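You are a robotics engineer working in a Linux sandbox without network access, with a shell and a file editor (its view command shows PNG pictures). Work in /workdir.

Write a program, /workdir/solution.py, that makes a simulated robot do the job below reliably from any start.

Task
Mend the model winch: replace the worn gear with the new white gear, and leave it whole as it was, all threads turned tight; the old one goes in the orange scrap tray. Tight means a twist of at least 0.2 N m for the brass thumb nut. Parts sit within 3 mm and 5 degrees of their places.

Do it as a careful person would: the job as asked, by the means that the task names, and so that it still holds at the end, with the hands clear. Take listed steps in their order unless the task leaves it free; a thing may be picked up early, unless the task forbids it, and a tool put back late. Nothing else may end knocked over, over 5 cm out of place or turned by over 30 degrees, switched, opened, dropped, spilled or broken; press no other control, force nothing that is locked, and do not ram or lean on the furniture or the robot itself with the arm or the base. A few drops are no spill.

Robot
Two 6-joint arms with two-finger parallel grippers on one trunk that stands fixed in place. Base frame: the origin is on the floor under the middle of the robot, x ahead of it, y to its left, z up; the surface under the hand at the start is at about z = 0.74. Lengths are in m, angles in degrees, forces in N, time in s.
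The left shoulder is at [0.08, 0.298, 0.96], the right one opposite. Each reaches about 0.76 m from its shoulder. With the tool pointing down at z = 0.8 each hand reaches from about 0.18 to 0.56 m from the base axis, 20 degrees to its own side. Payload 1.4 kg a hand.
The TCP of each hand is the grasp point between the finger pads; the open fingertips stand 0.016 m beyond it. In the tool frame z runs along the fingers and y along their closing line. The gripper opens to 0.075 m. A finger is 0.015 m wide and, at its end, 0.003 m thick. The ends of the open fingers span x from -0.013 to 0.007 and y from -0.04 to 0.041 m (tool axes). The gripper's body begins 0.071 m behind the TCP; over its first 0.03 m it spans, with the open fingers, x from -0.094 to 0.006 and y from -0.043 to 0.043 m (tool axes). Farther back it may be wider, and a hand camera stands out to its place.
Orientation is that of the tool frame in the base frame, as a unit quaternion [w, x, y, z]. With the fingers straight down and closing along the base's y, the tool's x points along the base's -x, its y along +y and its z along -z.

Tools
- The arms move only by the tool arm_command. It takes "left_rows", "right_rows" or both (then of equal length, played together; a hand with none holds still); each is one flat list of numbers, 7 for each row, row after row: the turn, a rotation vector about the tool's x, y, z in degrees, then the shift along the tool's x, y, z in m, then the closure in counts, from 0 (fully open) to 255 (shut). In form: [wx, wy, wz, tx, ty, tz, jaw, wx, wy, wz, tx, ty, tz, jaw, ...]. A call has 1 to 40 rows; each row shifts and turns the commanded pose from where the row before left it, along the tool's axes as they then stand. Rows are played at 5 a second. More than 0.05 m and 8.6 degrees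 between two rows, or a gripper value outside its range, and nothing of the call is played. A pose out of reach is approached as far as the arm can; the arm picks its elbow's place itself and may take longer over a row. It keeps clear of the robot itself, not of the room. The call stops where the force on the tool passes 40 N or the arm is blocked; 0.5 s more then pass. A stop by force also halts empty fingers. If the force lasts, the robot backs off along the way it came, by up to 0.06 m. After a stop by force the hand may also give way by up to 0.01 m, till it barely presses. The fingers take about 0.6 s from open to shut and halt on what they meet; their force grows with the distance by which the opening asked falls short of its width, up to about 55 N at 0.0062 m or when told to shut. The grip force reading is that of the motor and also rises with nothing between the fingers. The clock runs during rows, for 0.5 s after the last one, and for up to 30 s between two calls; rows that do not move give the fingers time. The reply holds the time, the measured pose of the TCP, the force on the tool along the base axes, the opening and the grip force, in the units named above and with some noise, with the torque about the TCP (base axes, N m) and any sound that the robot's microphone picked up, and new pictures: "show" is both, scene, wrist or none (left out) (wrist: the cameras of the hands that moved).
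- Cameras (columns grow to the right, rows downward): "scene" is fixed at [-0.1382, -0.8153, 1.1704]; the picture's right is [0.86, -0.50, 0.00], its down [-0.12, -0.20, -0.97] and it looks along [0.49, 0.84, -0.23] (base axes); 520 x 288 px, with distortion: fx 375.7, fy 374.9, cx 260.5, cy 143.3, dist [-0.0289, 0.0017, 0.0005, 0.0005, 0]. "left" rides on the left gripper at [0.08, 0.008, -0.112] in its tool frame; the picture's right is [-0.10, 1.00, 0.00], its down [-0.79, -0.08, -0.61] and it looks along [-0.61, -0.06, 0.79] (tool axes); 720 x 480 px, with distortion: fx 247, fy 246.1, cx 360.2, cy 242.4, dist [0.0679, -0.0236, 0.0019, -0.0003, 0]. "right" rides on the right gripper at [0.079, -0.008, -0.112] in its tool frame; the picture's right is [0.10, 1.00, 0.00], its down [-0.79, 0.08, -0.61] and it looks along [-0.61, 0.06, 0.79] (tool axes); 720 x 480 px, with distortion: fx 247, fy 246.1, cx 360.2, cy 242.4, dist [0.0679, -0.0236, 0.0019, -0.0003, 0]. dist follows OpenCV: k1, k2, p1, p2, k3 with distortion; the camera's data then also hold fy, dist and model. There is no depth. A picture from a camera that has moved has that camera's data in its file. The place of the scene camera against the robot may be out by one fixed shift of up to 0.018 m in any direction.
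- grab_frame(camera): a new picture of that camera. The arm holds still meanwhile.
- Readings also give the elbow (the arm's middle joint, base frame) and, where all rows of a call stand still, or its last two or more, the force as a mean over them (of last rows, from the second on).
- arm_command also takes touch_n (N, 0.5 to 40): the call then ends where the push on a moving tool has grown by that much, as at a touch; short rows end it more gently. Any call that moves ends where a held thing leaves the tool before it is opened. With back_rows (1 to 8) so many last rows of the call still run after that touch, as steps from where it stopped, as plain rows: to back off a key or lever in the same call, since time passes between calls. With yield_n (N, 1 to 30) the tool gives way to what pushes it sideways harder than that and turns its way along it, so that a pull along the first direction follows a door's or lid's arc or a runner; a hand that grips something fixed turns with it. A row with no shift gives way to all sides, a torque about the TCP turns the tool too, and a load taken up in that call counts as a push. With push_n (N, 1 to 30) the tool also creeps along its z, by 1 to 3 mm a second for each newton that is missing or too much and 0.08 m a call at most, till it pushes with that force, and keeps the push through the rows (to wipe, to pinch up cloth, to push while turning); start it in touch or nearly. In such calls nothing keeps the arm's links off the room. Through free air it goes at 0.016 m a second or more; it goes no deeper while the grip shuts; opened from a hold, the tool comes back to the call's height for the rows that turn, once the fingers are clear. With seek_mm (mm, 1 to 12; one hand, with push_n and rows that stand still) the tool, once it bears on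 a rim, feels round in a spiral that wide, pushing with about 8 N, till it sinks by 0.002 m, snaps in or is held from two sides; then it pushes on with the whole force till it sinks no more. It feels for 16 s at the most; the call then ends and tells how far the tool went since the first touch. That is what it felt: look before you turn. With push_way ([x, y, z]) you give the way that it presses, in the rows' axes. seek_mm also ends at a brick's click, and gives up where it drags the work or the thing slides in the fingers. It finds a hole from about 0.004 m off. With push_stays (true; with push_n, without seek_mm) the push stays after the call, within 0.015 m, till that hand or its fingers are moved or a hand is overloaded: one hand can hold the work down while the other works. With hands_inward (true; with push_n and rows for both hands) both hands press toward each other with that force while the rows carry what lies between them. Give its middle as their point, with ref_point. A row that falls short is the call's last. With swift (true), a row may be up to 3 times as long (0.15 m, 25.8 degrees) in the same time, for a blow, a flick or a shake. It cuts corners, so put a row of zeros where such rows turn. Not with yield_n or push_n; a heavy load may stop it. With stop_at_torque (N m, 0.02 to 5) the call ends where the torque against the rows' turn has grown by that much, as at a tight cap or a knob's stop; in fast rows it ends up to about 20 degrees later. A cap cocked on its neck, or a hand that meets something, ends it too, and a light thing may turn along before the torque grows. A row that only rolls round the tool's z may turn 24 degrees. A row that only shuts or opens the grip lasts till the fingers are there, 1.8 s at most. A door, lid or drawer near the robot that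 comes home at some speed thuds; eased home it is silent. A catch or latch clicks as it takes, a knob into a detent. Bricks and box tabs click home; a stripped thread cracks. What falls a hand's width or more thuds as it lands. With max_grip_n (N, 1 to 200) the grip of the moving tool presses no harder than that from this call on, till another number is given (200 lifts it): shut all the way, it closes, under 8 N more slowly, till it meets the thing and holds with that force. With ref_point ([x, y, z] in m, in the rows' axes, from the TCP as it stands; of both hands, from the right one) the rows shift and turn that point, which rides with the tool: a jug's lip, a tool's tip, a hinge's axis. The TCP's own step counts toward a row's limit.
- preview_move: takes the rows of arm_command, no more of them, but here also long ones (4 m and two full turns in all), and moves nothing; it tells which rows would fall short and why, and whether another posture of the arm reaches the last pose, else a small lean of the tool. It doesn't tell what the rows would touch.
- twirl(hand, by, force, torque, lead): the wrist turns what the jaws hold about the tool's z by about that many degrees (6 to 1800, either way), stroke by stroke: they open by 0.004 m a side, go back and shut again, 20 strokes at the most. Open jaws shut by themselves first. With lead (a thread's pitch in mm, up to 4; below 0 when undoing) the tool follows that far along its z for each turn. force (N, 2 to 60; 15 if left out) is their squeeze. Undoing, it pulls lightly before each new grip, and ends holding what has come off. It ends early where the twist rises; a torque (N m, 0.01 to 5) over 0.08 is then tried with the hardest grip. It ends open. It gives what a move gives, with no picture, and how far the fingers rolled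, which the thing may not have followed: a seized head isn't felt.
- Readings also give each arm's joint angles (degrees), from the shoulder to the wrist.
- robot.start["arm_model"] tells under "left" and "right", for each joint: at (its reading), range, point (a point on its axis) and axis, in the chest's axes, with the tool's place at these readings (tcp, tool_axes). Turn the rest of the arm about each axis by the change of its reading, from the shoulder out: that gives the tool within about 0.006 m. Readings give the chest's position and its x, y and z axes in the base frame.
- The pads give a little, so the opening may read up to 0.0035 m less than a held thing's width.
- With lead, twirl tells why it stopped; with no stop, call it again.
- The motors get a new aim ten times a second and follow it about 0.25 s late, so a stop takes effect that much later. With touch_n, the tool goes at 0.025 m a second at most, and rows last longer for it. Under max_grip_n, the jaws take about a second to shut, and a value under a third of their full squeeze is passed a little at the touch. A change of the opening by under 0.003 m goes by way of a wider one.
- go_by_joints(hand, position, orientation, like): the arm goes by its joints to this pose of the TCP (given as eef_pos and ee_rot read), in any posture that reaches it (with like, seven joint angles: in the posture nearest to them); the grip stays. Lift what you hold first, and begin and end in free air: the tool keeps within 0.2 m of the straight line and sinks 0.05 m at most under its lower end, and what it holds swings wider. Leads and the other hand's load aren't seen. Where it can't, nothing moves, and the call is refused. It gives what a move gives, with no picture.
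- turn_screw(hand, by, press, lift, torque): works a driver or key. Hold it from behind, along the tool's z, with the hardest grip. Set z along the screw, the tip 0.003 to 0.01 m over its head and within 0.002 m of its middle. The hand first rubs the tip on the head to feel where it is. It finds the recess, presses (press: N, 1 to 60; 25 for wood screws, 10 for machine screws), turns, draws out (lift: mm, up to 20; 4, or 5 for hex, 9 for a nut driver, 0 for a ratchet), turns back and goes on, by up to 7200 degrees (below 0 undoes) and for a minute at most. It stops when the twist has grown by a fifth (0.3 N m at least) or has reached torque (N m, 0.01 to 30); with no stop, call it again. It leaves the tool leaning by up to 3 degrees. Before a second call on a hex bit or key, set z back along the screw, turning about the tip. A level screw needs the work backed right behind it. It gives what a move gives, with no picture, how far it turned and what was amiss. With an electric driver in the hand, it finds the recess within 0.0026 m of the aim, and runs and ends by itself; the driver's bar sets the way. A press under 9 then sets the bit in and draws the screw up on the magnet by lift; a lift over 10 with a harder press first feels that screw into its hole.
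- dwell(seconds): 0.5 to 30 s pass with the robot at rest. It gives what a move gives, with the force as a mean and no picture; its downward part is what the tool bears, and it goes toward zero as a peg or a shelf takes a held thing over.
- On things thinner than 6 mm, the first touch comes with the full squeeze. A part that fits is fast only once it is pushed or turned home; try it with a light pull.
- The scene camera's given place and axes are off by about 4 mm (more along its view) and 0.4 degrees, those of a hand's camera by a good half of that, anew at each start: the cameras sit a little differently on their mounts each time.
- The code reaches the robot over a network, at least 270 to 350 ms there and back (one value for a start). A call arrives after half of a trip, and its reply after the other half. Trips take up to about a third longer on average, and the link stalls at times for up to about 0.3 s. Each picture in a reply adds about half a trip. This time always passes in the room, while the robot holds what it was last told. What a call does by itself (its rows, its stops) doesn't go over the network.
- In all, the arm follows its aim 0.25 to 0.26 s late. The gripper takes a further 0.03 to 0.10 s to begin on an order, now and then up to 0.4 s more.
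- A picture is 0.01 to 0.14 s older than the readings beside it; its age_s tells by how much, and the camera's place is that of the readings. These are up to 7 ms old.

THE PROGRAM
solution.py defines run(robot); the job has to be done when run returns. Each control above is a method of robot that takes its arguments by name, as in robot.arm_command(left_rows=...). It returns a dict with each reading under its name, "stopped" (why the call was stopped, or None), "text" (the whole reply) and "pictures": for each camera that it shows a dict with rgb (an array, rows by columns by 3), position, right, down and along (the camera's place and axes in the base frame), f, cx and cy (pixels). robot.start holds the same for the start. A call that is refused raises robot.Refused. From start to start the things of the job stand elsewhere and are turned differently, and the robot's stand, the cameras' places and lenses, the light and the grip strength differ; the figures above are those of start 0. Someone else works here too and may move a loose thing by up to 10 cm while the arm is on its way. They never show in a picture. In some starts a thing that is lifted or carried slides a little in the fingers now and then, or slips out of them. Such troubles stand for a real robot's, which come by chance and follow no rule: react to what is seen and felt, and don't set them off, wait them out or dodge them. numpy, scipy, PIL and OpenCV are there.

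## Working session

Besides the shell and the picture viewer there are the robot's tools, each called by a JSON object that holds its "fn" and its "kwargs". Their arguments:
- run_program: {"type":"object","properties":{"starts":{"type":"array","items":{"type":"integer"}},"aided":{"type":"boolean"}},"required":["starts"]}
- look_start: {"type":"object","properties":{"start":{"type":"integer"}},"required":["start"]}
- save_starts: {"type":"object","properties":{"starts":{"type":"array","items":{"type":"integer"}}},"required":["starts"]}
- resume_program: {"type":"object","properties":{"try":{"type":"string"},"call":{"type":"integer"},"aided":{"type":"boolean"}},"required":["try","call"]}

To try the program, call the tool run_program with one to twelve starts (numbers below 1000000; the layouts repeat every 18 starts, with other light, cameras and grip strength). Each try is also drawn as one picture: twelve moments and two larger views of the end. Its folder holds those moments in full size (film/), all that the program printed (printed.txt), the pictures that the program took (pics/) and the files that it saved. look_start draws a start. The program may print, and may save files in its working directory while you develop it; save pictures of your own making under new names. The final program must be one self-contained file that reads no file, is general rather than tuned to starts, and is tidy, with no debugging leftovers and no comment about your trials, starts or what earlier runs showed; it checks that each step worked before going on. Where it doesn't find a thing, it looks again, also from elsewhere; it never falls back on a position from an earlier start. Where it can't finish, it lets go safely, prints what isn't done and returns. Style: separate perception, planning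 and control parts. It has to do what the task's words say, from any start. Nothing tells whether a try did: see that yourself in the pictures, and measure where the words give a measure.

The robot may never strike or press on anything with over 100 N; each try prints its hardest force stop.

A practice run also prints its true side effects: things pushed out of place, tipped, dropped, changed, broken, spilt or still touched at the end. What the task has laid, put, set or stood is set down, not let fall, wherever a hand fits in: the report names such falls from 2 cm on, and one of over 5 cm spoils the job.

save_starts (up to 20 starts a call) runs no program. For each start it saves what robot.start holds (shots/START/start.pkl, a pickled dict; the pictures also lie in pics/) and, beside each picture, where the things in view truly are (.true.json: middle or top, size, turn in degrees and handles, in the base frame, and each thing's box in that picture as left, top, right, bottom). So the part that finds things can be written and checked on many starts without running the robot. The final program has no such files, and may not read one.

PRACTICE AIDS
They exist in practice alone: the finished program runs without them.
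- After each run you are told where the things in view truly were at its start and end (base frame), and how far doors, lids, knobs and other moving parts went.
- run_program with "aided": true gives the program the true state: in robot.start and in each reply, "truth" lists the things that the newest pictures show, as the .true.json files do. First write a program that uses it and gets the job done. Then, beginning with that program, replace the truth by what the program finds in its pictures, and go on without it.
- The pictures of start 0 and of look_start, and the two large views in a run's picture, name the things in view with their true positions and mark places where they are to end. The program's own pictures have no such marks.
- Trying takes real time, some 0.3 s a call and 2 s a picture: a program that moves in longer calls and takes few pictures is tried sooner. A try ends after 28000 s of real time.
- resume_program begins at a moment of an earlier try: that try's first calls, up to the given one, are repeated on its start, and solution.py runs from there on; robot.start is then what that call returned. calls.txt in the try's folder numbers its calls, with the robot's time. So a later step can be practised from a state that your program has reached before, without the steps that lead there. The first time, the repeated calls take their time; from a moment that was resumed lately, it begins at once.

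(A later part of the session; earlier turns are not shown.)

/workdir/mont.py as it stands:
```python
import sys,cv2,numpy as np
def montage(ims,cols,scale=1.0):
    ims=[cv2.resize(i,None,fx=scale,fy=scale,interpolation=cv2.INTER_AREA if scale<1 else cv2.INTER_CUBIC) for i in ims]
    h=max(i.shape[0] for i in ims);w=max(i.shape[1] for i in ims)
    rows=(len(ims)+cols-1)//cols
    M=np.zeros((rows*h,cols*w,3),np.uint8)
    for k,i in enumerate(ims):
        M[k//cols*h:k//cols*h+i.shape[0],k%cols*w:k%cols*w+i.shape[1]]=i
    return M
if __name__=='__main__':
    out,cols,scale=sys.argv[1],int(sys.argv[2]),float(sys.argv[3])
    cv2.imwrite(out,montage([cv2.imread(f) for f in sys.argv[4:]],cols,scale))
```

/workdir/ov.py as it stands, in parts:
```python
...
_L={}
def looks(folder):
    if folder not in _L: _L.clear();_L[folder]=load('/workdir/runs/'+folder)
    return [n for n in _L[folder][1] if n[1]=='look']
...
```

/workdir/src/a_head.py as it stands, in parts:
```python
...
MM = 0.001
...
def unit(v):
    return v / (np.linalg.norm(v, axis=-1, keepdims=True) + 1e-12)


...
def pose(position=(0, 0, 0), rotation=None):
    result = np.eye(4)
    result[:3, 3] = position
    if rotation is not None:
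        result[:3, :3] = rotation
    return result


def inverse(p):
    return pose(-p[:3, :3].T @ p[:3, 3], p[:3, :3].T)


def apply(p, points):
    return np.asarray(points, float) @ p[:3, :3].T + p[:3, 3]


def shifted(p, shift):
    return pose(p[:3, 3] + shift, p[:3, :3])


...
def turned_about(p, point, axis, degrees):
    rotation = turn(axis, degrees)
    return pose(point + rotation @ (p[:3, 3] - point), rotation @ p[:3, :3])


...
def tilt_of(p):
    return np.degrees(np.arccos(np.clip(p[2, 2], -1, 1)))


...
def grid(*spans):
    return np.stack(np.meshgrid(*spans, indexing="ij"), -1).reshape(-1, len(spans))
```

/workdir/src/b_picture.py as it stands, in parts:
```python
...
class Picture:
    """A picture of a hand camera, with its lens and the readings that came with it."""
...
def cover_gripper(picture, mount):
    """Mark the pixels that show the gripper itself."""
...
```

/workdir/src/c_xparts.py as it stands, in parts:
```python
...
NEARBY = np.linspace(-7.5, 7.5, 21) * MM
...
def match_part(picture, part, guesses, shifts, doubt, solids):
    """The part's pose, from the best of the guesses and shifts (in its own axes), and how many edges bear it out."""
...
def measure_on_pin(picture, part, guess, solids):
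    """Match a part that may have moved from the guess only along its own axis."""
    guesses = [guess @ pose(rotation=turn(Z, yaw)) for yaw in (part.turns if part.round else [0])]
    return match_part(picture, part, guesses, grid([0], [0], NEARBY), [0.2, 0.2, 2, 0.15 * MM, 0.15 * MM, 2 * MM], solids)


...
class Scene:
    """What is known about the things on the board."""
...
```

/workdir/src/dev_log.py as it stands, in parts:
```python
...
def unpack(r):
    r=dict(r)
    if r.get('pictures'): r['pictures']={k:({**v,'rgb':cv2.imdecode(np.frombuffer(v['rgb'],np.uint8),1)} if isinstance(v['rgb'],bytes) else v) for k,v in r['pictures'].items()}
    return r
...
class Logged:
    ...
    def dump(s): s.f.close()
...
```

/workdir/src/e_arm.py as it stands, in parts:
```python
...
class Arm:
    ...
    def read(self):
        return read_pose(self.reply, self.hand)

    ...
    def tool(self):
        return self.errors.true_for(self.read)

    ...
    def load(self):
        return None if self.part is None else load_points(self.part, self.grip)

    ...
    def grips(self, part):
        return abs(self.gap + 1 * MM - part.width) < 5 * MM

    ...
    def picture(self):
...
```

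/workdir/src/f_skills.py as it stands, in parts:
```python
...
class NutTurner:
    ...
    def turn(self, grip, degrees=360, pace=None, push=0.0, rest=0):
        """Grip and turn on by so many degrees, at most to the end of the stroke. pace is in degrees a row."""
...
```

```bash
cd /workdir && cat src/d_plan.py src/dev_log.py src/dev_trace.py; cat /tmp/ed.py; cat t_held.py; cat /tmp/d.py
```

```text
# ======================================================================================
# Planning: reach, grips, free places and ways
# ======================================================================================

class Chain:
    """The joints of one arm, in the base frame as the motors read it. Works on stacks of postures."""

    MARGINS = np.array([5, 5, 34, 3, 10, 5])
    COMFORT = np.array([20, 20, 60, 10, 30, 25])

    def __init__(self, start, hand):
        model = start["arm_model"][hand]
        chest = pose(start["chest position"], np.array(start["chest axes"], float).T)
        self.used = np.flatnonzero(np.linalg.norm(model["axis"], axis=1) > 0.5)
        self.rest = np.array(model["at"], float)[self.used]
        self.range = np.array(model["range"], float)[self.used]
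        self.points = apply(chest, np.array(model["point"])[self.used])
        self.axes = unit(np.array(model["axis"], float)[self.used]) @ chest[:3, :3].T
        self.tool = chest @ pose(model["tcp"], Rotation.from_matrix(np.array(model["tool_axes"]).T).as_matrix())
        self.wrist = apply(inverse(self.tool), self.points[-1])

    def forward(self, angles):
        """The tool's poses, and their turn (degrees) and shift for a degree of each joint."""
        moved, axes, points = np.tile(np.eye(4), (len(angles), 1, 1)), [], []
        for axis, point, change in zip(self.axes, self.points, (angles - self.rest).T):
            axes.append(moved[:, :3, :3] @ axis)
            points.append(moved[:, :3, :3] @ point + moved[:, :3, 3])
            joint = np.tile(np.eye(4), (len(angles), 1, 1))
            joint[:, :3, :3] = turn(change[:, None] * axis, 1)
            joint[:, :3, 3] = point - joint[:, :3, :3] @ point
            moved = moved @ joint
        tools = moved @ self.tool
        slopes = np.concatenate([axes, np.radians(np.cross(axes, tools[:, :3, 3] - points))], -1)
        return tools, slopes.transpose(1, 2, 0)

    def solve(self, targets):
        """Joint angles for each pose, and the strain of each posture: 0 at ease, infinite out of reach."""
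        targets = np.asarray(targets)
        angles = np.tile(self.rest, (len(targets), 1))
        scale = np.array([1, 1, 1, 300, 300, 300])
        for _ in range(18):
            tools, slopes = self.forward(angles)
            miss = scale * np.hstack([turn_of(targets[:, :3, :3] @ tools[:, :3, :3].transpose(0, 2, 1)),
                                      targets[:, :3, 3] - tools[:, :3, 3]])
            if np.abs(miss).max() < 0.01:
                break
            slopes = (slopes * scale[:, None]).transpose(0, 2, 1)
            step = np.linalg.solve(slopes @ slopes.transpose(0, 2, 1) + 1e-3 * np.eye(6), slopes @ miss[..., None])[..., 0]
            angles = angles + step * np.minimum(1, 30 / (np.abs(step).max(1, keepdims=True) + 1e-9))
            angles[:, 2] = np.maximum(angles[:, 2], self.range[2, 0] + 8)
        angles = wrapped(angles)
        room = np.minimum(angles - self.range[:, 0], self.range[:, 1] - angles)
        strain = (np.maximum((self.COMFORT - room) / (self.COMFORT - self.MARGINS), 0) ** 2).sum(1)
        return angles, np.where((room > self.MARGINS).all(1) & (np.abs(miss).max(1) < 0.3), strain, np.inf)


PINCH = np.array([-1, 0, 16]) * MM
EASY_TILTS = (0, 8, 16, 24, 32)
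TILTS = (*EASY_TILTS, 40)
YAWS = np.arange(0, 360, 10)


def gripper_points(gap):
    """Points on the fingers, the gripper's body and the camera, in the tool frame."""
    points = []
    for z in np.arange(16, -61, -4):
        back = np.interp(-z, [-16, 50], [-7, -94])
        thick = np.interp(-z, [-16, 8, 16, 45, 60], [2.5, 7, 10, 21, 25])
        points += [(x, side * (gap / MM / 2 + y), z) for x in np.linspace(back, 7, int((7 - back) / 7) + 2)
                   for y in np.linspace(0, thick, int(thick / 8) + 2) for side in (-1, 1)]
    body = grid(np.linspace(-94, 7, 14), np.linspace(-50, 50, 14), [-62])
    camera = grid(np.linspace(55, 110, 6), np.linspace(-30, 30, 7), [-90])
    return np.vstack([points, body, camera]) * MM


def opening_for(part):
    return part.width + 19 * MM


def pinch_pose(point, yaw, tilt):
    """The tool with its fingertips no lower than the point, leaning back by tilt about their closing line."""
    rotation = turn(Z, yaw) @ turn(Y, -tilt) @ POINTING_DOWN
    return pose(point + 7 * MM * np.sin(np.radians(tilt)) * Z - rotation @ PINCH, rotation)


def grip_on(part, tilt):
    """The tool's pose in the frame of a part that it grips."""
    return pinch_pose(part.tip_height * Z, 90, tilt)


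def holding(part, place, grip, like):
    """The tool's pose that holds a part at a place; turned like the given pose if the part is round."""
    tool = place @ grip
    return turned_about(tool, place[:3, 3], Z, yaw_of(like @ inverse(tool))) if part.round else tool


def above(tool, solids, load=None):
    """The tool raised, where need be, so that fingertips and load (points in its frame) pass over the solids."""
    points = apply(tool, FINGERTIPS if load is None else np.vstack([FINGERTIPS, load]))
    lift = (np.clip(off_board(points), 45 * MM, 120 * MM) - points[:, 2]).max()
    for solid in solids:
        level = np.c_[points[:, :2], np.full(len(points), solid.top)]
        beyond = np.maximum(solid.distance(level) - 40 * MM, 0)
        lift = max(lift, (solid.top + 14 * MM - beyond - points[:, 2]).max())
    return raised(tool, max(lift, 0))


FINGERTIPS = grid([-7, 7], [-35, 0, 35], [16]) * MM


def load_points(part, grip):
    return apply(inverse(grip), np.vstack([solid.corners() for solid in part.solids()]))


def best_stance(arm, scene, part, place, grip, turns):
    """The cost and the tool's pose for holding the part at a place, turned by one of turns; or (inf, None)."""
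    solids = scene.obstacles(without=part)
    tools = [place @ pose(rotation=turn(Z, angle)) @ grip for angle in turns]
    lift = (above(tools[0], solids, load_points(part, grip)) - tools[0])[2, 3]
    angles, strain = arm.postures(tools + [raised(tool, lift) for tool in tools])
    costs = strain.reshape(2, -1).max(0) + 0.002 * np.abs(angles[:len(tools), -1])
    points = np.vstack([gripper_points(gap) for gap in (part.width, opening_for(part))])
    best = np.inf, None
    for k in np.argsort(costs):
        if costs[k] >= best[0]:
            break
        shape = apply(tools[k], points)
        lowest = shape[:, 2].min()
        room = min([solid.distance(shape).min() for solid in solids if solid.top > lowest + 1 * MM] + [1])
        beyond_board = max(0, shape[:, 0].max() - BOARD_CENTRE[0] - BOARD_HALF[0])
        cost = costs[k] + 2 * max(0, 1 - room / (12 * MM)) ** 2 + (beyond_board / (60 * MM)) ** 2
        if room > 3 * MM and cost < best[0]:
            best = cost, tools[k]
    return best


def plan_release(arm, scene, part, grip, places):
    """The cost, the place and the tool's pose for the best of the places, which come in order of liking."""
    best = np.inf, None, None
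    for rank, place in enumerate(places):
        if 0.15 * rank < best[0]:
            cost, tool = best_stance(arm, scene, part, place, grip, YAWS if part.round else [0])
            if cost + 0.15 * rank < best[0]:
                best = cost + 0.15 * rank, place, tool
    return best


def plan_grip(arms, scene, part, places, tilts=TILTS):
    """The arm and the tool's pose for taking the part so that it can go to one of the places; or None."""
    best, choice = np.inf, None
    for tilt in tilts:
        for arm in arms:
            for side in [0] if part.round else [0, 180]:
                effort = (tilt / 25) ** 2 + (0.3 if arm.parked else 0)
                if effort >= best:
                    continue
                grip = pose(rotation=turn(Z, side)) @ grip_on(part, tilt)
                cost, tool = best_stance(arm, scene, part, part.place, grip, YAWS if part.round else [0])
                if effort + cost < best:
                    cost += effort + plan_release(arm, scene, part, grip, places)[0]
                    if cost < best:
                        best, choice = cost, (arm, tool)
    return choice


def plan_strokes(arms, nut_place):
    """The arm, its tilt and the range of yaws for turning a nut; or None."""
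    yaws = np.arange(0, 360, 5)
    best, choice = 0, None
    for arm in arms:
        for tilt in EASY_TILTS:
            tools = [pinch_pose(nut_place[:3, 3] + height * Z, yaw, tilt) for height in (0, 35 * MM) for yaw in yaws]
            angles, strain = arm.postures(tools)
            usable = np.isfinite(strain).reshape(2, -1).all(0)
            for first in np.flatnonzero(usable & ~np.roll(usable, 1)):
                run = (first + np.arange(np.argmin(np.roll(usable, -first)))) % len(yaws)
                span = 5 * (len(run) - 1)
                worth = span - 1.5 * tilt - 40 * strain[run].mean() - (10 if arm.parked else 0)
                if span >= 40 and worth + 100 > best:
                    best, choice = worth + 100, (arm, tilt, yaws[first], yaws[first] + span)
    return choice


def plan_view_of(arms, scene, point):
    """The arm and a tool pose from which its camera sees the point well; or two Nones."""
    best, choice = np.inf, (None, None)
    for arm in arms:
        toward = unit((point - arm.shoulder())[:2])
        for back, tilt, aside in grid([0, 0.05, 0.1], [0, 15, 30], [-40, 0, 40]):
            yaw = np.degrees(np.arctan2(toward[1], toward[0])) + aside
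            tool = pinch_pose(np.array([*(point[:2] - back * toward), 0.08]), yaw, tilt)
            tool = above(tool, scene.obstacles(without=arm.part), arm.load())
            cost = 10 * back + tilt / 40 + abs(aside) / 200 + (0.5 if arm.parked else 0)
            if cost < best and (cost := cost + arm.postures([tool])[1][0]) < best:
                best, choice = cost, (arm, tool)
    return choice


def room_at(part, centres, solids):
    """How far the part's outline, set at each of the centres, stays from the solids."""
    spine = np.outer(np.linspace(-1, 1, 1 if part.round else 11) * part.half[1], Y)
    points = (np.c_[centres, np.zeros(len(centres))][:, None] + spine).reshape(-1, 3)
    room = np.min([solid.distance(points + solid.top * Z) for solid in solids], 0)
    return room.reshape(len(centres), -1).min(1) - part.radius - part.half[0]


def free_places(scene, part, count=8):
    """Places on the board to lay a part aside, the handiest first."""
    places, solids = [], scene.obstacles(without=part)
    rails = np.array([[RAIL_X, 0]])
    if part is scene.bar:
        if room_at(part, rails, scene.standing(without=part))[0] > 12 * MM:
            places.append(pose((RAIL_X, 0, RAIL_TOP)))
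    elif scene.bar.mounted:
        solids = solids + [solid.moved(free_places(scene, scene.bar)[0]) for solid in scene.bar.solids()]
    inset = BOARD_HALF - part.half - part.radius - 20 * MM
    centres = BOARD_CENTRE + grid(*(np.arange(-h, h, 8 * MM) for h in inset))
    room = room_at(part, centres, solids)
    cost = np.linalg.norm(centres - part.home[:2, 3], axis=1) + np.maximum(centres[:, 0] + 60 * MM, 0)
    cost = np.where(room > 14 * MM, cost + 4 * np.maximum(30 * MM - room, 0), np.inf)
    while len(places) < count and np.isfinite(cost.min()):
        centre = centres[cost.argmin()]
        places.append(pose((*centre, 0)))
        cost[np.linalg.norm(centres - centre, axis=1) < 45 * MM] = np.inf
    return places


def tray_places(scene):
    return [scene.tray.place @ pose((x, 0, scene.tray.floor)) for x in (0, -12 * MM, 12 * MM)]


def wiggled(tool, radius, part):
    """Poses that spiral out from the tool's pose and back to it, with a little twist."""
    angles = np.linspace(0, 6 * np.pi, 25)[1:] if radius else np.zeros(1)
    radii = radius * np.minimum(1, np.minimum(angles, angles[-1] - angles) / 5)
    twist = (2.0 if part.round else 0.4) / MM
    return [shifted(turned_about(tool, tool[:3, 3], Z, twist * r * np.sin(1.67 * a)), r * np.array([np.cos(a), np.sin(a), 0]))
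            for a, r in zip(angles, radii)]


def plan_way(arm, scene, target):
    """Poses from where the tool is to above the target: up, then by the joints' shortest way over all things."""
    solids, load = scene.obstacles(without=arm.part), arm.load()

    def clear(tool):
        return raised(above(raised(tool, -arm.errors.doubt(tool)), solids, load), arm.errors.doubt(tool))

    ends = [clear(arm.planned), clear(target)]
    first, last = arm.chain.solve([arm.errors.reading_for(end) for end in ends])[0]
    count = int(max(np.linalg.norm((ends[1] - ends[0])[:3, 3]) / 0.025, np.abs(last - first).max() / 7)) + 1
    between = arm.chain.forward(np.linspace(first, last, count + 1)[1:-1])[0] if count > 1 else []
    return [ends[0]] + [clear(arm.errors.true_for(tool)) for tool in between] + [ends[1]]


import pickle as _pk, os as _os
np.set_printoptions(precision=2,suppress=True,linewidth=200)
def _pack(r):
    r=dict(r)
    if r.get('pictures'): r['pictures']={k:({**v,'rgb':cv2.imencode('.png',np.asarray(v['rgb']),[cv2.IMWRITE_PNG_COMPRESSION,1])[1].tobytes()} if not isinstance(v['rgb'],bytes) else v) for k,v in r['pictures'].items()}
    return r
def unpack(r):
    r=dict(r)
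    if r.get('pictures'): r['pictures']={k:({**v,'rgb':cv2.imdecode(np.frombuffer(v['rgb'],np.uint8),1)} if isinstance(v['rgb'],bytes) else v) for k,v in r['pictures'].items()}
    return r
def stream(folder):
    with open(folder+'/log.pkl','rb') as f:
        while True:
            try: e=_pk.load(f)
            except (EOFError,_pk.UnpicklingError): return
            if isinstance(e[0],list):
                for x in e[0]: yield ('call',)+x
                for n in e[1]: yield ('note',)+n
            else: yield e
def load(folder):
    E=list(stream(folder));return [e[1:] for e in E if e[0]=='call'],[e[1:] for e in E if e[0]=='note']
class Logged:
    def __init__(s,robot,replay=None,out='log.pkl'):
        s.r=robot;s.Refused=robot.Refused;s.n=0;s.upto=0;s.start=robot.start
        if replay:
            s.old=(e for e in stream('/workdir/runs/'+replay[0]) if e[0]=='call');s.upto=replay[1];s.start=unpack(next(s.old)[3])
        s.f=open(out,'wb');s.put('call','start',{},_pack(s.start))
    def put(s,*e): _pk.dump(e,s.f);s.f.flush()
    @property
    def live(s): return s.n>=s.upto
    def __getattr__(s,n):
        def g(**k):
            if s.n<s.upto:
                _,name,args,r=next(s.old)
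                if name!=n or args.keys()!=k.keys() or any(np.shape(args[x])!=np.shape(k[x]) for x in k): print('REPLAY DIFFERS',s.n+1,name,n)
                k=args
            else: r=getattr(s.r,n)(**k)
            s.n+=1;s.put('call',n,k,_pack(r));return unpack(r)
        return g
    def note(s,*a): s.put('note',s.n,*a)
    def dump(s): s.f.close()
def extra(r): return [l for l in r['text'].split('\n') if not l.startswith(('left_','right_','chest','time_s','left joints','right joints'))]
def truth(r,name):
    T=r.get('truth') or []
    return [(t['centre'],t.get('yaw'),t.get('tilt')) for t in T if t['name']==name and 'centre' in t]

import time as _time, traceback as _tb
RESUME=None  # (folder, step index)
_T={'f':None,'r':None,'d':0,'t':0}
TRUE_NAME={'first thumb nut':'brass thumb nut','second thumb nut':'brass thumb nut','drum':'winch drum','scrap tray':'orange scrap tray'}
def tyaw(t): return yaw_of(t@pose(rotation=POINTING_DOWN))
def tr(*a):
    _T['f'].write('%d %.0fs %s%s\n'%(_T['r'].n,_T['t'],' '*_T['d'],' '.join(str(x) for x in a)));_T['f'].flush()
def mm(p): return '(%.1f %.1f %.1f)'%tuple(p[:3,3]*1e3) if p is not None else None
def _wrap(cls,name,enter=None,leave=None):
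    f=getattr(cls,name)
    def g(s,*a,**k):
        if enter: tr(name,enter(s,*a,**k))
        _T['d']+=bool(enter)
        try: out=f(s,*a,**k)
        except Trouble as t:
            if not getattr(t,'told',0): t.told=1;tr('TROUBLE',t);print('TROUBLE',_T['r'].n,t)
            raise
        finally: _T['d']-=bool(enter)
        if leave: tr('=',name,leave(s,out,*a,**k))
        return out
    setattr(cls,name,g)
def _tru(arm,part):
    T=arm.reply.get('truth') or []
    for t in T:
        if t['name']=='winch repair board' and 'centre' in t: _T['O']=np.array([t['centre'][0]+.04,t['centre'][1],.753])
    c=[((np.array(t['centre'])-_T['O']-part.height/2*Z)*1e3,t) for t in T if t['name']==TRUE_NAME.get(part.name,part.name) and 'centre' in t and 'O' in _T]
    if not c or part.place is None: return ''
    c,t=min(c,key=lambda c:np.linalg.norm(c[0]-part.place[:3,3]*1e3));return 'true(%.0f %.0f %.0f y%.0f t%.0f)'%(*c,t['yaw'],t['tilt'])
def _st(arm):
    t=arm.tool;r=arm.reply
    return '%s %s y%.0f t%.0f gap %.1f F%s M%.2f'%(arm.hand[0],mm(t),tyaw(t),180-tilt_of(t),arm.gap*1e3,r[arm.hand+'_ft_force'],arm.twist())
def _pt(arm,part): return '%s %s y%.1f t%.1f %s'%(part.name[:6],mm(part.place),yaw_of(part.place),tilt_of(part.place),_tru(arm,part)) if part.place is not None else part.name+' ?'
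_lc=locate_camera
def locate_camera(p,*a):
    c,f=_lc(p,*a);p.fit=f;return c,f
_fe=fit_edges
def fit_edges(p,*a):
    f=_fe(p,*a);p.last=f;return f
_T['mp']=['','','']
_mp=match_part
def match_part(p,*a):
    o=_mp(p,*a);_T['mp']=_T['mp'][-2:]+['%d/%d'%(p.last.matched,p.last.expected)];return o
_look=Worker.look
def look(s,arm):
    b=arm.tool;p=_look(s,arm);_T['arm']=arm;_T['t']=arm.reply['time_s']
    _T['r'].note('look',p.camera@inverse(arm.mount),arm.mount,arm.hand,{q.name:(q.place,q.mounted) for q in s.scene.parts},s.scene.housing,arm.part and arm.part.name,arm.grip)
    o=offset_between(b,arm.tool)
    tr('look',_st(arm),'fit %d/%d'%(p.fit.matched,p.fit.expected),'' if p.located else 'UNLOCATED','jump %.1fmm %.1fd'%(np.linalg.norm(o[3:])*1e3,np.linalg.norm(o[:3])),*([_pt(arm,arm.part),' '.join(_T['mp'])] if arm.part else []))
    return p
Worker.look=look
_play=Arm.play
def play(s,aims,*a,**k):
    try: return _play(s,aims,*a,**k)
    finally:
        _T['t']=s.reply['time_s'];e=[x for x in extra(s.reply) if x.strip() and 'picture' not in x]
        if e: tr('REPLY',_st(s),' | '.join(e)[:300])
Arm.play=play
_wrap(Scene,'measure',leave=lambda s,o,p,part,g=None:('%s %s %d/%d'%(o,_pt(_T['arm'],part),p.last.matched,p.last.expected)))
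_wrap(Worker,'find',lambda s,p:p.name)
_wrap(Worker,'park',leave=None)
_wrap(Worker,'travel',lambda s,a,t,**k:'%s %s y%.0f t%.0f'%(a.hand,mm(t),tyaw(t),180-tilt_of(t)))
_wrap(Worker,'align',leave=lambda s,o,a,g,t,w=None:'%s of %s'%(a.misses(g())*[1e3,1e3,1],t*[1e3,1e3,1]))
_wrap(Worker,'take',lambda s,p,pl:p.name)
_wrap(Worker,'lower',lambda s,a,g,w:mm(g()),lambda s,o,a,*_:'lacks %.1f %s'%(o*1e3,_st(a)))
_wrap(Worker,'feel_onto_pins',lambda s,a,at:mm(s.scene.seat(a.part)),lambda s,o,*_:o)
_wrap(Worker,'free_hands',lambda s:'')
_wrap(Worker,'set_down',lambda s,a,*_:a.part.name)
_wrap(Worker,'thread',lambda s,a,*_:a.part.name)
_wrap(NutTurner,'__init__',lambda s,w,n,way:'%s %d'%(n.name,way),lambda s,o,*_:'%s tilt %d %d..%d'%(s.arm.hand,s.tilt,s.first,s.last))
_wrap(NutTurner,'turn',leave=lambda s,o,*a,**k:'%s turns %.2f rise %.1f %s'%(a,s.turns,s.rise*1e3,_st(s.arm)))
import copy as _cp
def _state(w):
    return _cp.deepcopy(dict(housing=w.scene.housing,parts=[p.__dict__ for p in w.scene.parts],
        arms=[{k:(v.__dict__ if k=='errors' else _pack({x:y for x,y in v.items() if x!='pictures'}) if k=='reply' else v) for k,v in a.__dict__.items() if k not in('robot','chain')} for a in w.arms]))
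def _restore(w,st):
    w.scene.housing=st['housing']
    for p,d in zip(w.scene.parts,st['parts']): p.__dict__.update(d)
    for a,d in zip(w.arms,st['arms']): a.errors.__dict__.update(d.pop('errors'));a.__dict__.update(d)
_see=see_through
_T['k']=0
def see_through(w,step,part):
    k=_T['k'];_T['k']+=1
    if RESUME and k<RESUME[1]: return
    if RESUME and k==RESUME[1]:
        n=[e for e in stream('/workdir/runs/'+RESUME[0]) if e[0]=='note' and e[2]=='state' and e[3]==k][0];_restore(w,n[4]);_T['r'].n=n[1]
        while _T['r'].k<n[1]: _T['r'].put('call','skipped',{},{});_T['r'].k+=1
    _T['r'].note('state',k,_state(w));tr('STEP',k,step.__name__,part.name);_see(w,step,part)
_run=run
def run(robot):
    robot=Logged(robot,(RESUME[0],0) if RESUME else None);robot.k=0;_T['r']=robot;_T['f']=open('trace.txt','w');t0=_time.time()
    if RESUME: Worker.get_bearings=lambda s:None
    try: _run(robot)
    finally: robot.dump();print('calls',robot.n,'robot time',_T['t'],'real %.0f cpu %.0f'%(_time.time()-t0,_time.process_time()))
def sub(f,a,b,n=1):
    f='/workdir/src/'+f;s=open(f).read();assert s.count(a)>=1,(f,a);open(f,'w').write(s.replace(a,b) if n==0 else s.replace(a,b,n))
def between(f,a,b,new):
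    f='/workdir/src/'+f;s=open(f).read();i=s.index(a);j=s.index(b,i+1) if b else len(s);open(f,'w').write(s[:i]+new+s[j:])
exec(open('/workdir/ov.py').read())
# re-measure a part in logged pictures: t_held.py folder partindex call0 call1
_fe=fit_edges;L=[]
def fit_edges(*a):
    f=_fe(*a);L.append('%d/%d'%(f.matched,f.expected));return f
TN={'first thumb nut':'brass thumb nut','second thumb nut':'brass thumb nut','drum':'winch drum','scrap tray':'orange scrap tray'}
def tru(p,part,F):
    O=[np.array([t['centre'][0]+.04,t['centre'][1],.753]) for r in _L[F][0][:60] for t in r[2].get('truth') or [] if t['name']=='winch repair board' and 'centre' in t]
    c=[(np.array(t['centre'])-O[0]-part.height/2*Z,t) for t in p.reply.get('truth') or [] if t['name']==TN.get(part.name,part.name) and 'centre' in t]
    if not c: return None,None
    return min(c,key=lambda c:np.linalg.norm(c[0]-part.place[:3,3]))
if __name__=='__main__':
  F=sys.argv[1];grip=None;ims=[]
  for c in [n[0] for n in looks(F) if int(sys.argv[3])<=n[0]<=int(sys.argv[4])]:
    p=pic(F,c);part=p.scene.parts[int(sys.argv[2])];L.clear()
    if p.part is part:
        place=measure_held(p,part,p.tool@inverse(grip),p.tool);grip=inverse(place)@p.tool;part.place=place;k='held'
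    else:
        k=p.scene.measure(p,part);grip=inverse(part.place)@p.tool
    t,T=tru(p,part,F);ctr=apply(part.place,Z*part.height/2)-Z*part.height/2
    print(c,k,L,(ctr*1e3).round(1),'t%.1f'%tilt_of(part.place),'' if t is None else 'err %s t%d'%(((ctr-t)*1e3).round(1),T['tilt']))
    ims.append(overlay(p,part,part.place,48,3))
  cv2.imwrite('v/a.png',montage(ims[:15],5,1))
exec(open('/workdir/ov.py').read())
import pickle
D=[d for d in pickle.load(open('/tmp/cal.pkl','rb')) if d['name']=='drum' and d['tilt']<=1]
def P(d):
    n=d['n'];p=Picture(unpack(d['reply']),n[4]);p.camera=n[2]@n[3];cover_gripper(p,n[3]);p.n=n[0];return p
ims=[]
sel=[d for d in D if (d['F'],d['n'][0]) in [('020_start33',356),('020_start33',360),('020_start21',216),('020_start21',207),('020_start33',348),('020_start22',431)]]
for d in sel:
    p=P(d);pl=pose(d['centre']-21*MM*Z,turn(Z,yaw_of(d['n'][5]['drum'][0])))
    ims.append(overlay(p,Drum('drum'),pl,62,4))
cv2.imwrite('v/a.png',montage(ims,3,1))
```

```bash
cd /workdir && ls runs | tail -30 && for d in runs/020_*; do echo -n "$d: "; awk '/STEP/{if(last)printf "%s | ", last; last=""; step=$5} /= turn /{if(step=="put_on_nut"||step=="take_off_nut"){for(i=1;i<=NF;i++) if($i=="turns") last=step" "$(i+1)}} END{print last}' $d/trace.txt; done
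```

```text
013_start8
014_start0
014_start13
014_start4
015_start0
015_start13
015_start17
015_start3
015_start4
016_start17
017_start0
017_start11
017_start13
017_start17
017_start4
018_start0
019_start0
020_start19
020_start20
020_start21
020_start22
020_start24
020_start25
020_start27
020_start28
020_start30
020_start32
020_start33
020_start34
021_start19
runs/020_start19: take_off_nut 7.67 | take_off_nut 0.62
runs/020_start20: take_off_nut 6.39 | take_off_nut 6.88 | put_on_nut 6.16 | put_on_nut 6.16 | 
runs/020_start21: take_off_nut 7.18 | take_off_nut 6.53 | put_on_nut 6.12 | put_on_nut 6.12 | 
runs/020_start22: take_off_nut 7.08 | take_off_nut 6.14 | put_on_nut 6.19 | put_on_nut 6.15 | 
runs/020_start24: take_off_nut 6.39 | take_off_nut 6.72 | put_on_nut 6.13 | put_on_nut 6.14 | 
runs/020_start25: take_off_nut 6.88 | take_off_nut 6.46 | put_on_nut 6.11 | put_on_nut 6.14 | 
runs/020_start27: take_off_nut 1.96 | take_off_nut 6.25 | put_on_nut 6.15 | put_on_nut 6.14 | 
runs/020_start28: take_off_nut 7.03 | take_off_nut 6.39 | put_on_nut 6.14 | put_on_nut 6.12 | 
runs/020_start30: take_off_nut 6.53 | take_off_nut 7.03 | put_on_nut 6.15 | put_on_nut 6.14 | 
runs/020_start32: take_off_nut 1.28 | take_off_nut 6.81 | put_on_nut 6.18 | put_on_nut 6.14 | 
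runs/020_start33: take_off_nut 7.03 | take_off_nut 6.88 | put_on_nut 6.13 | put_on_nut 6.11 | 
runs/020_start34: take_off_nut 1.28 | take_off_nut 6.39 | put_on_nut 6.14 | put_on_nut 6.14 | 
```

```bash
cd /workdir && awk '/STEP 10/{f=1} /STEP 11/{f=0} f' runs/020_start20/trace.txt | grep -v "look \|= align" | cut -c1-170 | tail -90
```

```text
437 814s STEP 10 put_on_nut first thumb nut
437 814s take first thumb nut
437 814s  travel left (-37.8 130.3 19.5) y20 t0
440 823s  = measure True first  (-36.7 129.6 0.0) y20.1 t0.0 true(-37 129 0 y64 t0) 61/80
440 823s  = measure True second (-91.7 1.0 0.0) y-150.1 t0.0 true(-91 0 0 y67 t0) 67/80
443 827s  = measure True first  (-37.2 130.0 0.0) y20.1 t0.0 true(-37 129 0 y64 t0) 52/80
448 832s  = measure True first  (-37.0 130.0 0.0) y20.1 t0.0 true(-37 129 0 y64 t0) 56/80
455 839s  = measure True first  (-37.1 129.9 0.0) y20.1 t0.0 true(-37 129 0 y64 t0) 55/80
457 843s  = measure True first  (-36.5 129.8 0.0) y20.1 t0.0 true(-36 129 1 y64 t0) 38/51
460 846s thread first thumb nut
460 846s  travel left (-1.3 64.5 99.7) y-61 t0
466 858s  feel_onto_pins (-0.4 62.4 80.0)
477 874s  = feel_onto_pins True
477 874s  lower (-1.1 64.9 99.7)
478 876s  = lower lacks 0.9 l (-1.1 65.6 100.6) y-61 t0 gap 24.6 F[0.8, -0.5, 2.1] M0.02
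481 880s  = measure True first  (-0.3 62.7 79.9) y-0.0 t0.0 true(0 62 80 y-16 t0) 65/79
481 880s __init__ first thumb nut -1
481 880s  travel left (-0.0 61.7 99.4) y105 t0
485 889s  = measure True first  (-0.3 62.5 80.3) y0.1 t0.0 true(0 62 80 y-16 t0) 61/80
485 889s = __init__ left tilt 0 465..235
488 892s = measure True first  (-0.3 62.4 80.4) y0.1 t0.0 true(0 62 80 y-16 t0) 62/80
489 898s = turn (18,) turns 0.64 rise 5.7 l (0.1 62.8 97.9) y-125 t0 gap 25.4 F[1.9, -0.4, 1.6] M0.02
491 902s = measure True first  (-0.3 62.4 79.7) y0.1 t0.0 true(0 62 80 y114 t0) 62/80
494 904s = measure True first  (-0.2 62.4 79.7) y0.1 t0.0 true(0 62 80 y114 t0) 64/80
495 911s = turn (18,) turns 1.28 rise 5.1 l (1.2 63.7 101.3) y-125 t0 gap 24.9 F[-0.9, -1.0, 2.0] M0.03
498 916s = measure True first  (-0.1 62.5 79.2) y-0.0 t0.0 true(0 62 79 y-112 t0) 57/80
499 922s = turn (18,) turns 1.92 rise 4.5 l (1.0 63.9 99.6) y-125 t0 gap 24.9 F[-1.3, 1.0, 2.8] M0.03
502 927s = measure True first  (0.0 62.6 78.4) y-0.1 t0.0 true(0 62 79 y18 t0) 63/80
503 934s = turn (18,) turns 2.56 rise 3.8 l (0.7 63.0 98.4) y-125 t0 gap 25.3 F[0.0, -0.1, 2.1] M0.05
506 938s = measure True first  (0.1 62.6 77.9) y-0.2 t0.0 true(0 62 78 y149 t0) 59/80
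510 942s = measure True first  (0.2 62.7 77.8) y-0.2 t0.0 true(0 62 78 y149 t0) 63/80
511 948s = turn (18,) turns 3.19 rise 3.2 l (1.1 63.4 97.4) y-124 t0 gap 24.6 F[2.1, -0.4, 1.0] M0.01
514 953s = measure True first  (0.2 62.7 77.3) y-0.3 t0.0 true(0 62 77 y-80 t0) 61/80
516 955s = measure True first  (0.2 62.7 77.3) y-0.3 t0.0 true(0 62 77 y-80 t0) 63/80
517 961s = turn (18,) turns 3.83 rise 2.6 l (1.5 64.4 96.3) y-125 t0 gap 25.1 F[0.5, -0.7, 2.7] M0.05
522 968s = measure True first  (0.3 62.7 76.5) y-0.3 t0.0 true(0 62 77 y50 t0) 60/80
523 975s = turn (18,) turns 4.47 rise 1.9 l (1.6 63.9 96.4) y-124 t0 gap 25.3 F[-2.9, 0.6, 0.9] M0.02
526 979s = measure True first  (0.3 62.7 75.9) y-0.3 t0.0 true(0 62 76 y-178 t0) 65/80
527 986s = turn (18,) turns 5.11 rise 1.2 l (1.1 63.2 95.9) y-124 t0 gap 24.7 F[3.4, -1.7, 0.8] M0.06
530 990s = measure True first  (0.4 62.7 75.1) y-0.3 t0.0 true(0 62 75 y-48 t0) 63/80
531 997s = turn (18,) turns 5.75 rise 0.5 l (1.3 64.1 96.9) y-125 t0 gap 25.4 F[-2.3, -0.6, 1.4] M0.05
534 1001s = measure True first  (0.4 62.7 74.5) y-0.3 t0.0 true(0 62 75 y83 t0) 61/80
535 1004s = turn (60, 14) turns 5.79 rise 0.5 l (-0.7 62.4 95.6) y92 t0 gap 24.5 F[0.1, -0.5, -1.1] M0.00
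536 1006s = turn (60, 14) turns 5.83 rise 0.5 l (-1.1 62.7 95.4) y78 t0 gap 24.5 F[-1.2, -0.7, -0.4] M0.03
537 1008s = turn (60, 14) turns 5.87 rise 0.4 l (-0.9 62.9 95.3) y64 t0 gap 24.5 F[-0.4, 0.0, -0.7] M-0.01
538 1010s = turn (60, 14) turns 5.91 rise 0.4 l (-1.5 62.6 95.1) y50 t0 gap 24.5 F[0.2, -0.2, -0.1] M0.00
539 1012s = turn (60, 14) turns 5.94 rise 0.3 l (-1.3 62.4 94.8) y36 t0 gap 24.5 F[-0.1, -0.5, 0.8] M-0.03
540 1014s = turn (60, 14) turns 5.98 rise 0.3 l (-1.8 62.1 94.7) y22 t0 gap 24.5 F[-1.0, -0.4, -0.1] M0.01
541 1016s = turn (60, 14) turns 6.02 rise 0.3 l (-1.5 62.1 94.5) y8 t0 gap 24.5 F[-2.5, 0.0, -0.2] M0.04
542 1018s = turn (60, 14) turns 6.06 rise 0.2 l (-1.8 61.8 94.4) y-5 t0 gap 24.5 F[1.3, -0.9, -0.3] M0.08
543 1020s = turn (60, 14) turns 6.10 rise 0.2 l (-1.5 62.0 94.4) y-18 t0 gap 24.5 F[1.7, -1.5, 0.4] M0.32
544 1021s = turn (60, 4) turns 6.11 rise 0.2 l (-1.5 62.0 94.4) y-22 t0 gap 24.5 F[-0.6, -1.5, -0.4] M0.29
545 1022s = turn (60, 4) turns 6.12 rise 0.2 l (-1.2 62.1 94.4) y-25 t0 gap 24.7 F[-0.7, -0.9, 0.7] M0.38
546 1024s = turn (60, 4) turns 6.13 rise 0.2 l (-0.2 61.8 94.6) y-30 t0 gap 24.2 F[0.3, -1.4, 0.2] M0.31
547 1025s = turn (60, 4) turns 6.14 rise 0.1 l (0.1 61.6 94.7) y-33 t0 gap 24.1 F[-0.8, -0.4, 0.2] M0.43
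548 1027s = turn (60, 4) turns 6.16 rise 0.1 l (0.6 61.7 94.7) y-37 t1 gap 24.1 F[1.3, -1.9, 1.1] M0.51
549 1029s = measure True first  (0.5 62.8 74.0) y-0.5 t0.0 true(0 62 74 y-50 t0) 70/79
```

```bash
cd /workdir && cat ov.py; cat /tmp/st.py; nproc; free -g; grep -B6 -A3 "does not come off" runs/020_start25/trace.txt | cut -c1-220; for s in 27 32 34; do grep -B8 "does not come off" runs/020_start$s/trace.txt | cut -c1-220; done
```

```text
import sys,glob
exec(''.join(open(f).read() for f in sorted(glob.glob('/workdir/src/[a-g]_*.py'))+['/workdir/src/dev_log.py']))
from mont import montage
_L={}
def looks(folder):
    if folder not in _L: _L.clear();_L[folder]=load('/workdir/runs/'+folder)
    return [n for n in _L[folder][1] if n[1]=='look']
def pic(folder,c):
    n=[n for n in looks(folder) if n[0]>=c][0];log=_L[folder][0]
    r=unpack({**next(log[i][2] for i in range(n[0],-1,-1) if 'left_ee_rot' in log[i][2]),**log[n[0]][2]});p=Picture(r,n[4]);p.mount=n[3];p.tool=n[2];p.camera=n[2]@n[3];cover_gripper(p,n[3]);p.reply=r;p.n=n[0];p.hand=n[4]
    p.scene=Scene();p.scene.housing=n[6];p.part=None;p.grip=n[8]
    for q in p.scene.parts:
        q.place,q.mounted=n[5][q.name]
        if q.name==n[7]: p.part=q
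    return p
def view(p,centre,half=15,s=12,plane='top',gain=1.0):
    """rectified view: plane 'top' (level) or 'side' (vertical plane through centre facing the camera)"""
    g=(np.arange(-half*s,half*s)+.5)/s*MM;c=np.array(centre)*MM
    if plane=='top': u,v=-Y,-X
    else:
        d=c-p.camera[:3,3];d[2]=0;d=unit(d);u,v=np.cross(d,Z),-Z
    P=c+g[None,:,None]*u+g[:,None,None]*v;px=p.pixels(P).astype(np.float32)
    im=cv2.remap(p.rgb,px[...,0],px[...,1],cv2.INTER_LANCZOS4);im=np.clip(255*(np.clip(im,0,255)/255*gain)**.75,0,255).astype(np.uint8)[...,::-1].copy()
    def draw(pts,col=(0,255,0)):
        pts=np.array(pts)*MM;e=p.camera[:3,3];n=np.cross(u,v);t=((c-e)@n)/((pts-e)@n);q=e+(pts-e)*t[:,None]-c
        for a in np.stack([q@u,q@v],1)/MM*s+half*s: cv2.circle(im,(int(a[0]),int(a[1])),1,col,-1)
    cv2.putText(im,str(p.n),(2,12),0,.4,(0,255,255))
    return im,draw
def ring(x,y,z,r,n=24): return [(x+r*np.cos(a),y+r*np.sin(a),z) for a in np.linspace(0,2*np.pi,n,endpoint=False)]
def overlay(p,part,place,half=55,s=5):
    """crop about the part, with the model's edges: green matched, red not"""
    ic=inverse(p.camera)@place;e=part.edges(inverse(ic)[:3,3]);pts,px,nm=e.seen(p,ic);sh=p.shows(px)
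    off,st=p.find_edges(px,nm,e,2);c=p.pixels(apply(place,Z*part.height/2));g=(np.arange(-half*s,half*s)+.5)/s
    mx,my=np.meshgrid(c[0]-g,c[1]-g);im=cv2.remap(p.rgb,mx.astype(np.float32),my.astype(np.float32),cv2.INTER_LANCZOS4)
    im=np.clip(255*(np.clip(im,0,255)/255)**.7,0,255).astype(np.uint8)[...,::-1].copy()
    for q,n,o,t,l,v in zip(px,nm,off,st,e.least,sh):
        if v:
            a=(c-q+half)*s;b=(c-q-o*n+half)*s
            if t>l: cv2.line(im,tuple(a.astype(int).tolist()),tuple(b.astype(int).tolist()),(0,255,255))
            cv2.circle(im,tuple(a.astype(int).tolist()),1,(0,255,0) if t>l and abs(o)<.9 else (0,0,255),-1)
    cv2.putText(im,str(p.n),(2,12),0,.4,(0,255,255));return im
def whole(p,camera=None,s=2,extra=None):
    """whole picture, upright, with the locating model's edges"""
    cam=p.camera if camera is None else camera;ic=inverse(cam);eye=cam[:3,3];sc=p.scene
    e=Edges.join([housing_edges(eye).moved(sc.housing),board_edges(eye)]);e=e.only(in_sight(e.point,eye,sc.standing()))
    if extra is not None: e=Edges.join([e,extra])
    pts,px,nm=e.seen(p,ic);sh=p.shows(px);off,st=p.find_edges(px,nm,e,2)
    im=cv2.resize(np.clip(p.rgb,0,255).astype(np.uint8)[...,::-1],None,fx=s,fy=s,interpolation=cv2.INTER_CUBIC)
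    for q,o,t,l,v in zip(px,off,st,e.least,sh):
        if v: cv2.circle(im,tuple(((q+.5)*s).astype(int).tolist()),2,(0,255,0) if t>l and abs(o)<.9 else (0,0,255),-1)
    im=im[::-1,::-1].copy();cv2.putText(im,str(p.n),(2,12),0,.4,(0,255,255));return im
import re,glob,collections,numpy as np,sys
np.set_printoptions(precision=1,suppress=True)
S=collections.defaultdict(lambda:collections.defaultdict(list))
N=r'(-?[\d.]+)'
for f in glob.glob('runs/%s_*/trace.txt'%sys.argv[1]):
    yaw=0
    for l in open(f):
        m=re.search(r'look (\w) \(%s %s %s\) y%s t%s'%((N,)*5),l)
        if m: yaw=float(m[5]);held=True;tz=float(m[4])
        else: held=False
        m=re.search(r'(\w+)( g)? +\(%s %s %s\) y\S+ t\S+ true\(%s %s %s '%((N,)*6),l)
        if m and 'False' not in l:
            e=np.array(list(map(float,m.groups()[2:5])));t=np.array(list(map(float,m.groups()[5:8])));d=e-t
            if np.abs(d).max()>8: continue
            c,s=np.cos(np.radians(yaw)),np.sin(np.radians(yaw))
            kind='held' if held else 'mounted' if e[2]>20 else 'stand'
            if not held and tz-e[2]>60: continue
            if held and not (abs(e[0])<4 and abs(e[1])<66): kind='heldoff'
            S[(m[1],kind)][f].append([c*d[0]+s*d[1],-s*d[0]+c*d[1],d[2]])
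for k in sorted(S):
    M=np.array([np.mean(v,0) for v in S[k].values()]);print(k,len(M),'mean',M.mean(0),'sd',M.std(0),'z range',M[:,2].min().round(1),M[:,2].max().round(1))
2
               total        used        free      shared  buff/cache   available
Mem:               3           0           2           0           1           3
Swap:              0           0           0
277 587s  look l (-1.5 -12.0 51.6) y-80 t16 gap 65.5 F[2.7, -0.2, 0.0] M0.00 fit 206/238  jump 1.1mm 0.1d
277 587s  = measure True drum (-0.5 -16.5 24.2) y-0.1 t0.0 true(0 -16 25 y-90 t0) 71/91
277 587s  = align [0.77 0.59 0.33] of [1.2 1.4 2. ]
279 591s  look l (-1.5 -11.6 49.2) y-80 t16 gap 45.7 F[-1.3, 0.1, 0.4] M0.00 fit 207/229  jump 2.6mm 0.2d
279 591s  = measure True drum (-0.5 -16.5 24.3) y-0.1 t0.0 true(-1 -17 25 y-90 t0) 51/56
280 594s  look l (-1.5 -11.6 52.1) y-80 t16 gap 45.7 F[0.8, -0.3, -0.4] M0.01 fit 210/229  jump 0.6mm 0.1d drum (-0.6 -16.5 27.1) y-0.1 t0.1 true(-1 -17 28 y-90 t0) 67/84 68/85 68/85
284 600s  TROUBLE the drum does not come off
284 600s free_hands 
284 600s take drum
284 600s  travel left (-0.2 -17.3 51.8) y90 t0
--
301 624s  look l (-1.0 -17.2 50.6) y90 t0 gap 65.9 F[-3.8, 1.0, -0.5] M-0.01 fit 230/259  jump 0.9mm 0.1d
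301 624s  = measure True drum (-0.4 -16.7 24.0) y0.1 t0.0 true(-1 -17 25 y-90 t0) 65/81
301 624s  = align [0.73 0.39 0.11] of [1.2 1.4 2. ]
303 628s  look l (-0.6 -17.0 50.6) y90 t0 gap 46.4 F[1.7, -0.4, 2.0] M0.03 fit 188/217  jump 0.5mm 0.3d
303 628s  = measure True drum (-0.4 -16.8 24.3) y0.0 t0.0 true(-1 -16 25 y-91 t0) 40/46
304 630s  look l (-0.6 -17.0 53.5) y90 t0 gap 46.4 F[0.9, -0.3, -1.4] M-0.01 fit 185/218  jump 0.9mm 0.1d drum (-0.5 -16.9 27.2) y0.0 t0.1 true(-1 -16 28 y-91 t0) 45/59 42/60 54/62
308 637s  TROUBLE the drum does not come off
308 637s free_hands 
308 637s take drum
308 637s  travel left (-0.2 -18.7 50.9) y90 t0
68 151s  look l (-2.0 63.1 97.5) y10 t0 gap 45.2 F[1.0, -0.1, -0.6] M0.00 fit 124/140  jump 1.7mm 0.4d
68 151s  = measure True first  (-0.3 62.0 79.7) y0.1 t0.0 true(0 62 80 y-136 t0) 59/80
70 153s  look l (-0.9 62.9 98.6) y10 t0 gap 45.2 F[4.9, -1.4, 0.6] M-0.01 fit 127/140  jump 0.6mm 0.1d
70 153s  = measure True first  (-0.2 62.0 79.6) y0.1 t0.0 true(0 62 80 y-136 t0) 56/80
70 153s  = align [1.15 0.57 0.31] of [1.2 1.4 2. ]
72 157s  look l (-0.9 62.2 98.7) y10 t0 gap 24.8 F[1.2, -0.3, 1.9] M0.01 fit 129/141  jump 1.0mm 0.1d
72 157s  = measure True first  (-0.1 62.0 79.4) y0.2 t0.0 true(0 62 80 y-136 t0) 38/52
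73 159s  look l (-0.7 62.2 98.8) y10 t0 gap 24.8 F[0.7, -0.3, -3.1] M-0.05 fit 129/141  jump 1.9mm 0.2d first  (0.1 62.0 79.5) y0.2 t0.1 true(0 62 80 y-136 t0) 39/52 41/50 40/54
77 166s  TROUBLE the first thumb nut does not come off
59 135s  = measure True first  (-0.7 62.3 79.1) y0.3 t0.0 true(0 62 80 y176 t0) 69/80
59 135s  = align [0.63 1.31 0.2 ] of [2.  2.5 3. ]
63 139s  look l (-4.4 63.2 98.2) y-10 t8 gap 44.6 F[3.3, -0.8, 0.7] M0.03 fit 146/153  jump 0.7mm 0.2d
63 139s  = measure True first  (-0.6 62.3 79.3) y0.3 t0.0 true(0 62 80 y176 t0) 64/80
63 139s  = align [0.75 1.31 0.12] of [1.2 1.4 2. ]
65 143s  look l (-3.6 63.2 97.7) y-10 t8 gap 24.7 F[-0.6, 0.0, 1.5] M-0.01 fit 147/154  jump 2.1mm 0.3d
65 143s  = measure True first  (-0.6 62.3 79.2) y0.2 t0.0 true(0 63 80 y176 t0) 47/50
66 145s  look l (-3.6 63.2 97.8) y-10 t8 gap 24.7 F[-2.2, 0.7, -6.2] M-0.05 fit 152/155  jump 0.8mm 0.1d first  (-0.6 62.4 79.2) y0.2 t0.2 true(0 63 80 y176 t0) 47/50 47/51 49/52
70 151s  TROUBLE the first thumb nut does not come off
54 128s  look l (-0.9 62.7 96.0) y-10 t0 gap 44.5 F[-0.6, 0.6, -0.6] M0.00 fit 153/165  jump 1.4mm 0.1d
54 128s  = measure True first  (-0.4 61.9 78.5) y0.1 t0.0 true(0 62 80 y-53 t0) 65/80
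58 132s  look l (-1.1 62.9 98.0) y-10 t0 gap 44.5 F[0.3, -0.1, 0.6] M-0.02 fit 161/165  jump 1.2mm 0.3d
58 132s  = measure True first  (-0.2 62.0 78.4) y0.1 t0.0 true(0 62 80 y-53 t0) 64/80
58 132s  = align [0.75 0.09 0.18] of [1.2 1.4 2. ]
60 136s  look l (-1.0 62.3 98.8) y-10 t0 gap 24.6 F[-0.4, -0.4, 0.4] M0.00 fit 154/166  jump 0.7mm 0.1d
60 136s  = measure True first  (0.0 62.1 78.1) y-0.0 t0.0 true(0 62 80 y-53 t0) 43/52
61 138s  look l (-0.7 62.4 99.1) y-10 t0 gap 24.6 F[-2.8, 0.8, -4.8] M0.01 fit 157/166  jump 1.6mm 0.4d first  (0.3 62.1 78.5) y-0.0 t0.2 true(1 62 80 y-53 t0) 40/52 44/50 48/51
65 144s  TROUBLE the first thumb nut does not come off
```

```bash
cd /workdir && cat > /tmp/mkheld.py <<'E'
exec(open('/workdir/ov.py').read())
import pickle,os
TN={'first thumb nut':'brass thumb nut','second thumb nut':'brass thumb nut','drum':'winch drum','scrap tray':'orange scrap tray'}
os.makedirs('/tmp/held',exist_ok=True)
for F in sys.argv[1:]:
    F=os.path.basename(F);Ls=looks(F);log=_L[F][0]
    O=[np.array([t['centre'][0]+.04,t['centre'][1],.753]) for r in log[:80] for t in r[2].get('truth') or [] if t['name']=='winch repair board' and 'centre' in t][0]
    seqs=[];prev=None;sc=Scene();H={q.name:q.height for q in sc.parts}
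    for n in Ls:
        if n[7]:
            if prev is None or prev[7]!=n[7]: seqs.append(dict(name=n[7],F=F,grip=inverse(prev[5][n[7]][0])@prev[2],pics=[]))
            r={**next(log[i][2] for i in range(n[0],-1,-1) if 'left_ee_rot' in log[i][2]),**log[n[0]][2]}
            c=[(np.array(t['centre'])-O,t['tilt']) for t in r.get('truth') or [] if t['name']==TN.get(n[7],n[7]) and 'centre' in t]
            c=min(c,key=lambda c:np.linalg.norm(c[0]-n[5][n[7]][0][:3,3])) if c else None
            seqs[-1]['pics'].append(dict(reply=r,n=n,true=c))
        prev=n
    pickle.dump(seqs,open('/tmp/held/%s.pkl'%F,'wb'));print(F,len(seqs),sum(len(s['pics']) for s in seqs))
E
python3 /tmp/mkheld.py runs/020_*
cat > /tmp/evheld.py <<'E'
exec(open('/workdir/ov.py').read())
import pickle,collections
def variant(picture, part, guess, tool, keep):
    found, matched = measure_on_pin(picture, part, guess, [])
    shifts = grid(NEARBY[::2], [0], NEARBY[::2]) @ tool[:3, :3].T @ guess[:3, :3]
    eye=picture.camera[:3,3]
    for swings, doubt in (([0], 0.2), (np.arange(-18, 18.1, 3), 2)):
        guesses = [turned_about(guess, apply(tool, Z * 10 * MM), tool[:3, 1], swing) @ pose(rotation=turn(Z, yaw))
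                   for swing in swings for yaw in (part.turns if part.round else [0])]
        other, more = match_part(picture, part, guesses, shifts, [doubt, doubt, 2] + [1.5 * MM] * 3, [])
        if other is not None and more > 1.2 * matched + 3:
            if keep:
                ref=guess if found is None else found
                a,b=(apply(p,Z*part.height*.7)-eye for p in (other,ref))
                other=shifted(other,unit(a)*keep*(np.linalg.norm(b)-np.linalg.norm(a)))
            found, matched = other, more
    marks = grid([0], part.pins, [0, part.height])
    return guess if found is None or np.abs(apply(found, marks) - apply(guess, marks)).max() < 0.8 * MM else found
parts={q.name:q for q in Scene().parts}
out=[]
for f in sorted(glob.glob('/tmp/held/*.pkl'))[int(sys.argv[1])::2]:
  for s in pickle.load(open(f,'rb')):
    part=parts[s['name']];grips={k:s['grip'] for k in (None,0,1)}
    for d in s['pics']:
        n=d['n'];p=Picture(unpack(d['reply']),n[4]);p.camera=n[2]@n[3];cover_gripper(p,n[3]);tool=n[2];row={};cache={}
        for k in grips:
            g=tool@inverse(grips[k]);pl=g if k is None else variant(p,part,g,tool,k);grips[k]=inverse(pl)@tool
            if d['true'] is not None: row[k]=np.r_[(apply(pl,Z*part.height/2)-d['true'][0])*1e3,tilt_of(pl)-d['true'][1]]
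        if row: out.append((s['F'],s['name'],n[0],row))
pickle.dump(out,open('/tmp/ev%s.pkl'%sys.argv[1],'wb'))
E
(OMP_NUM_THREADS=1 timeout 560 python3 /tmp/evheld.py 0 & OMP_NUM_THREADS=1 timeout 560 python3 /tmp/evheld.py 1; wait); ls /tmp/ev?.pkl
```

```text
020_start19 2 8
020_start20 10 107
020_start21 10 96
020_start22 10 120
020_start24 10 99
020_start25 12 98
020_start27 11 110
020_start28 10 99
020_start30 12 124
020_start32 11 106
020_start33 10 118
020_start34 11 93
/tmp/ev0.pkl
/tmp/ev1.pkl
```

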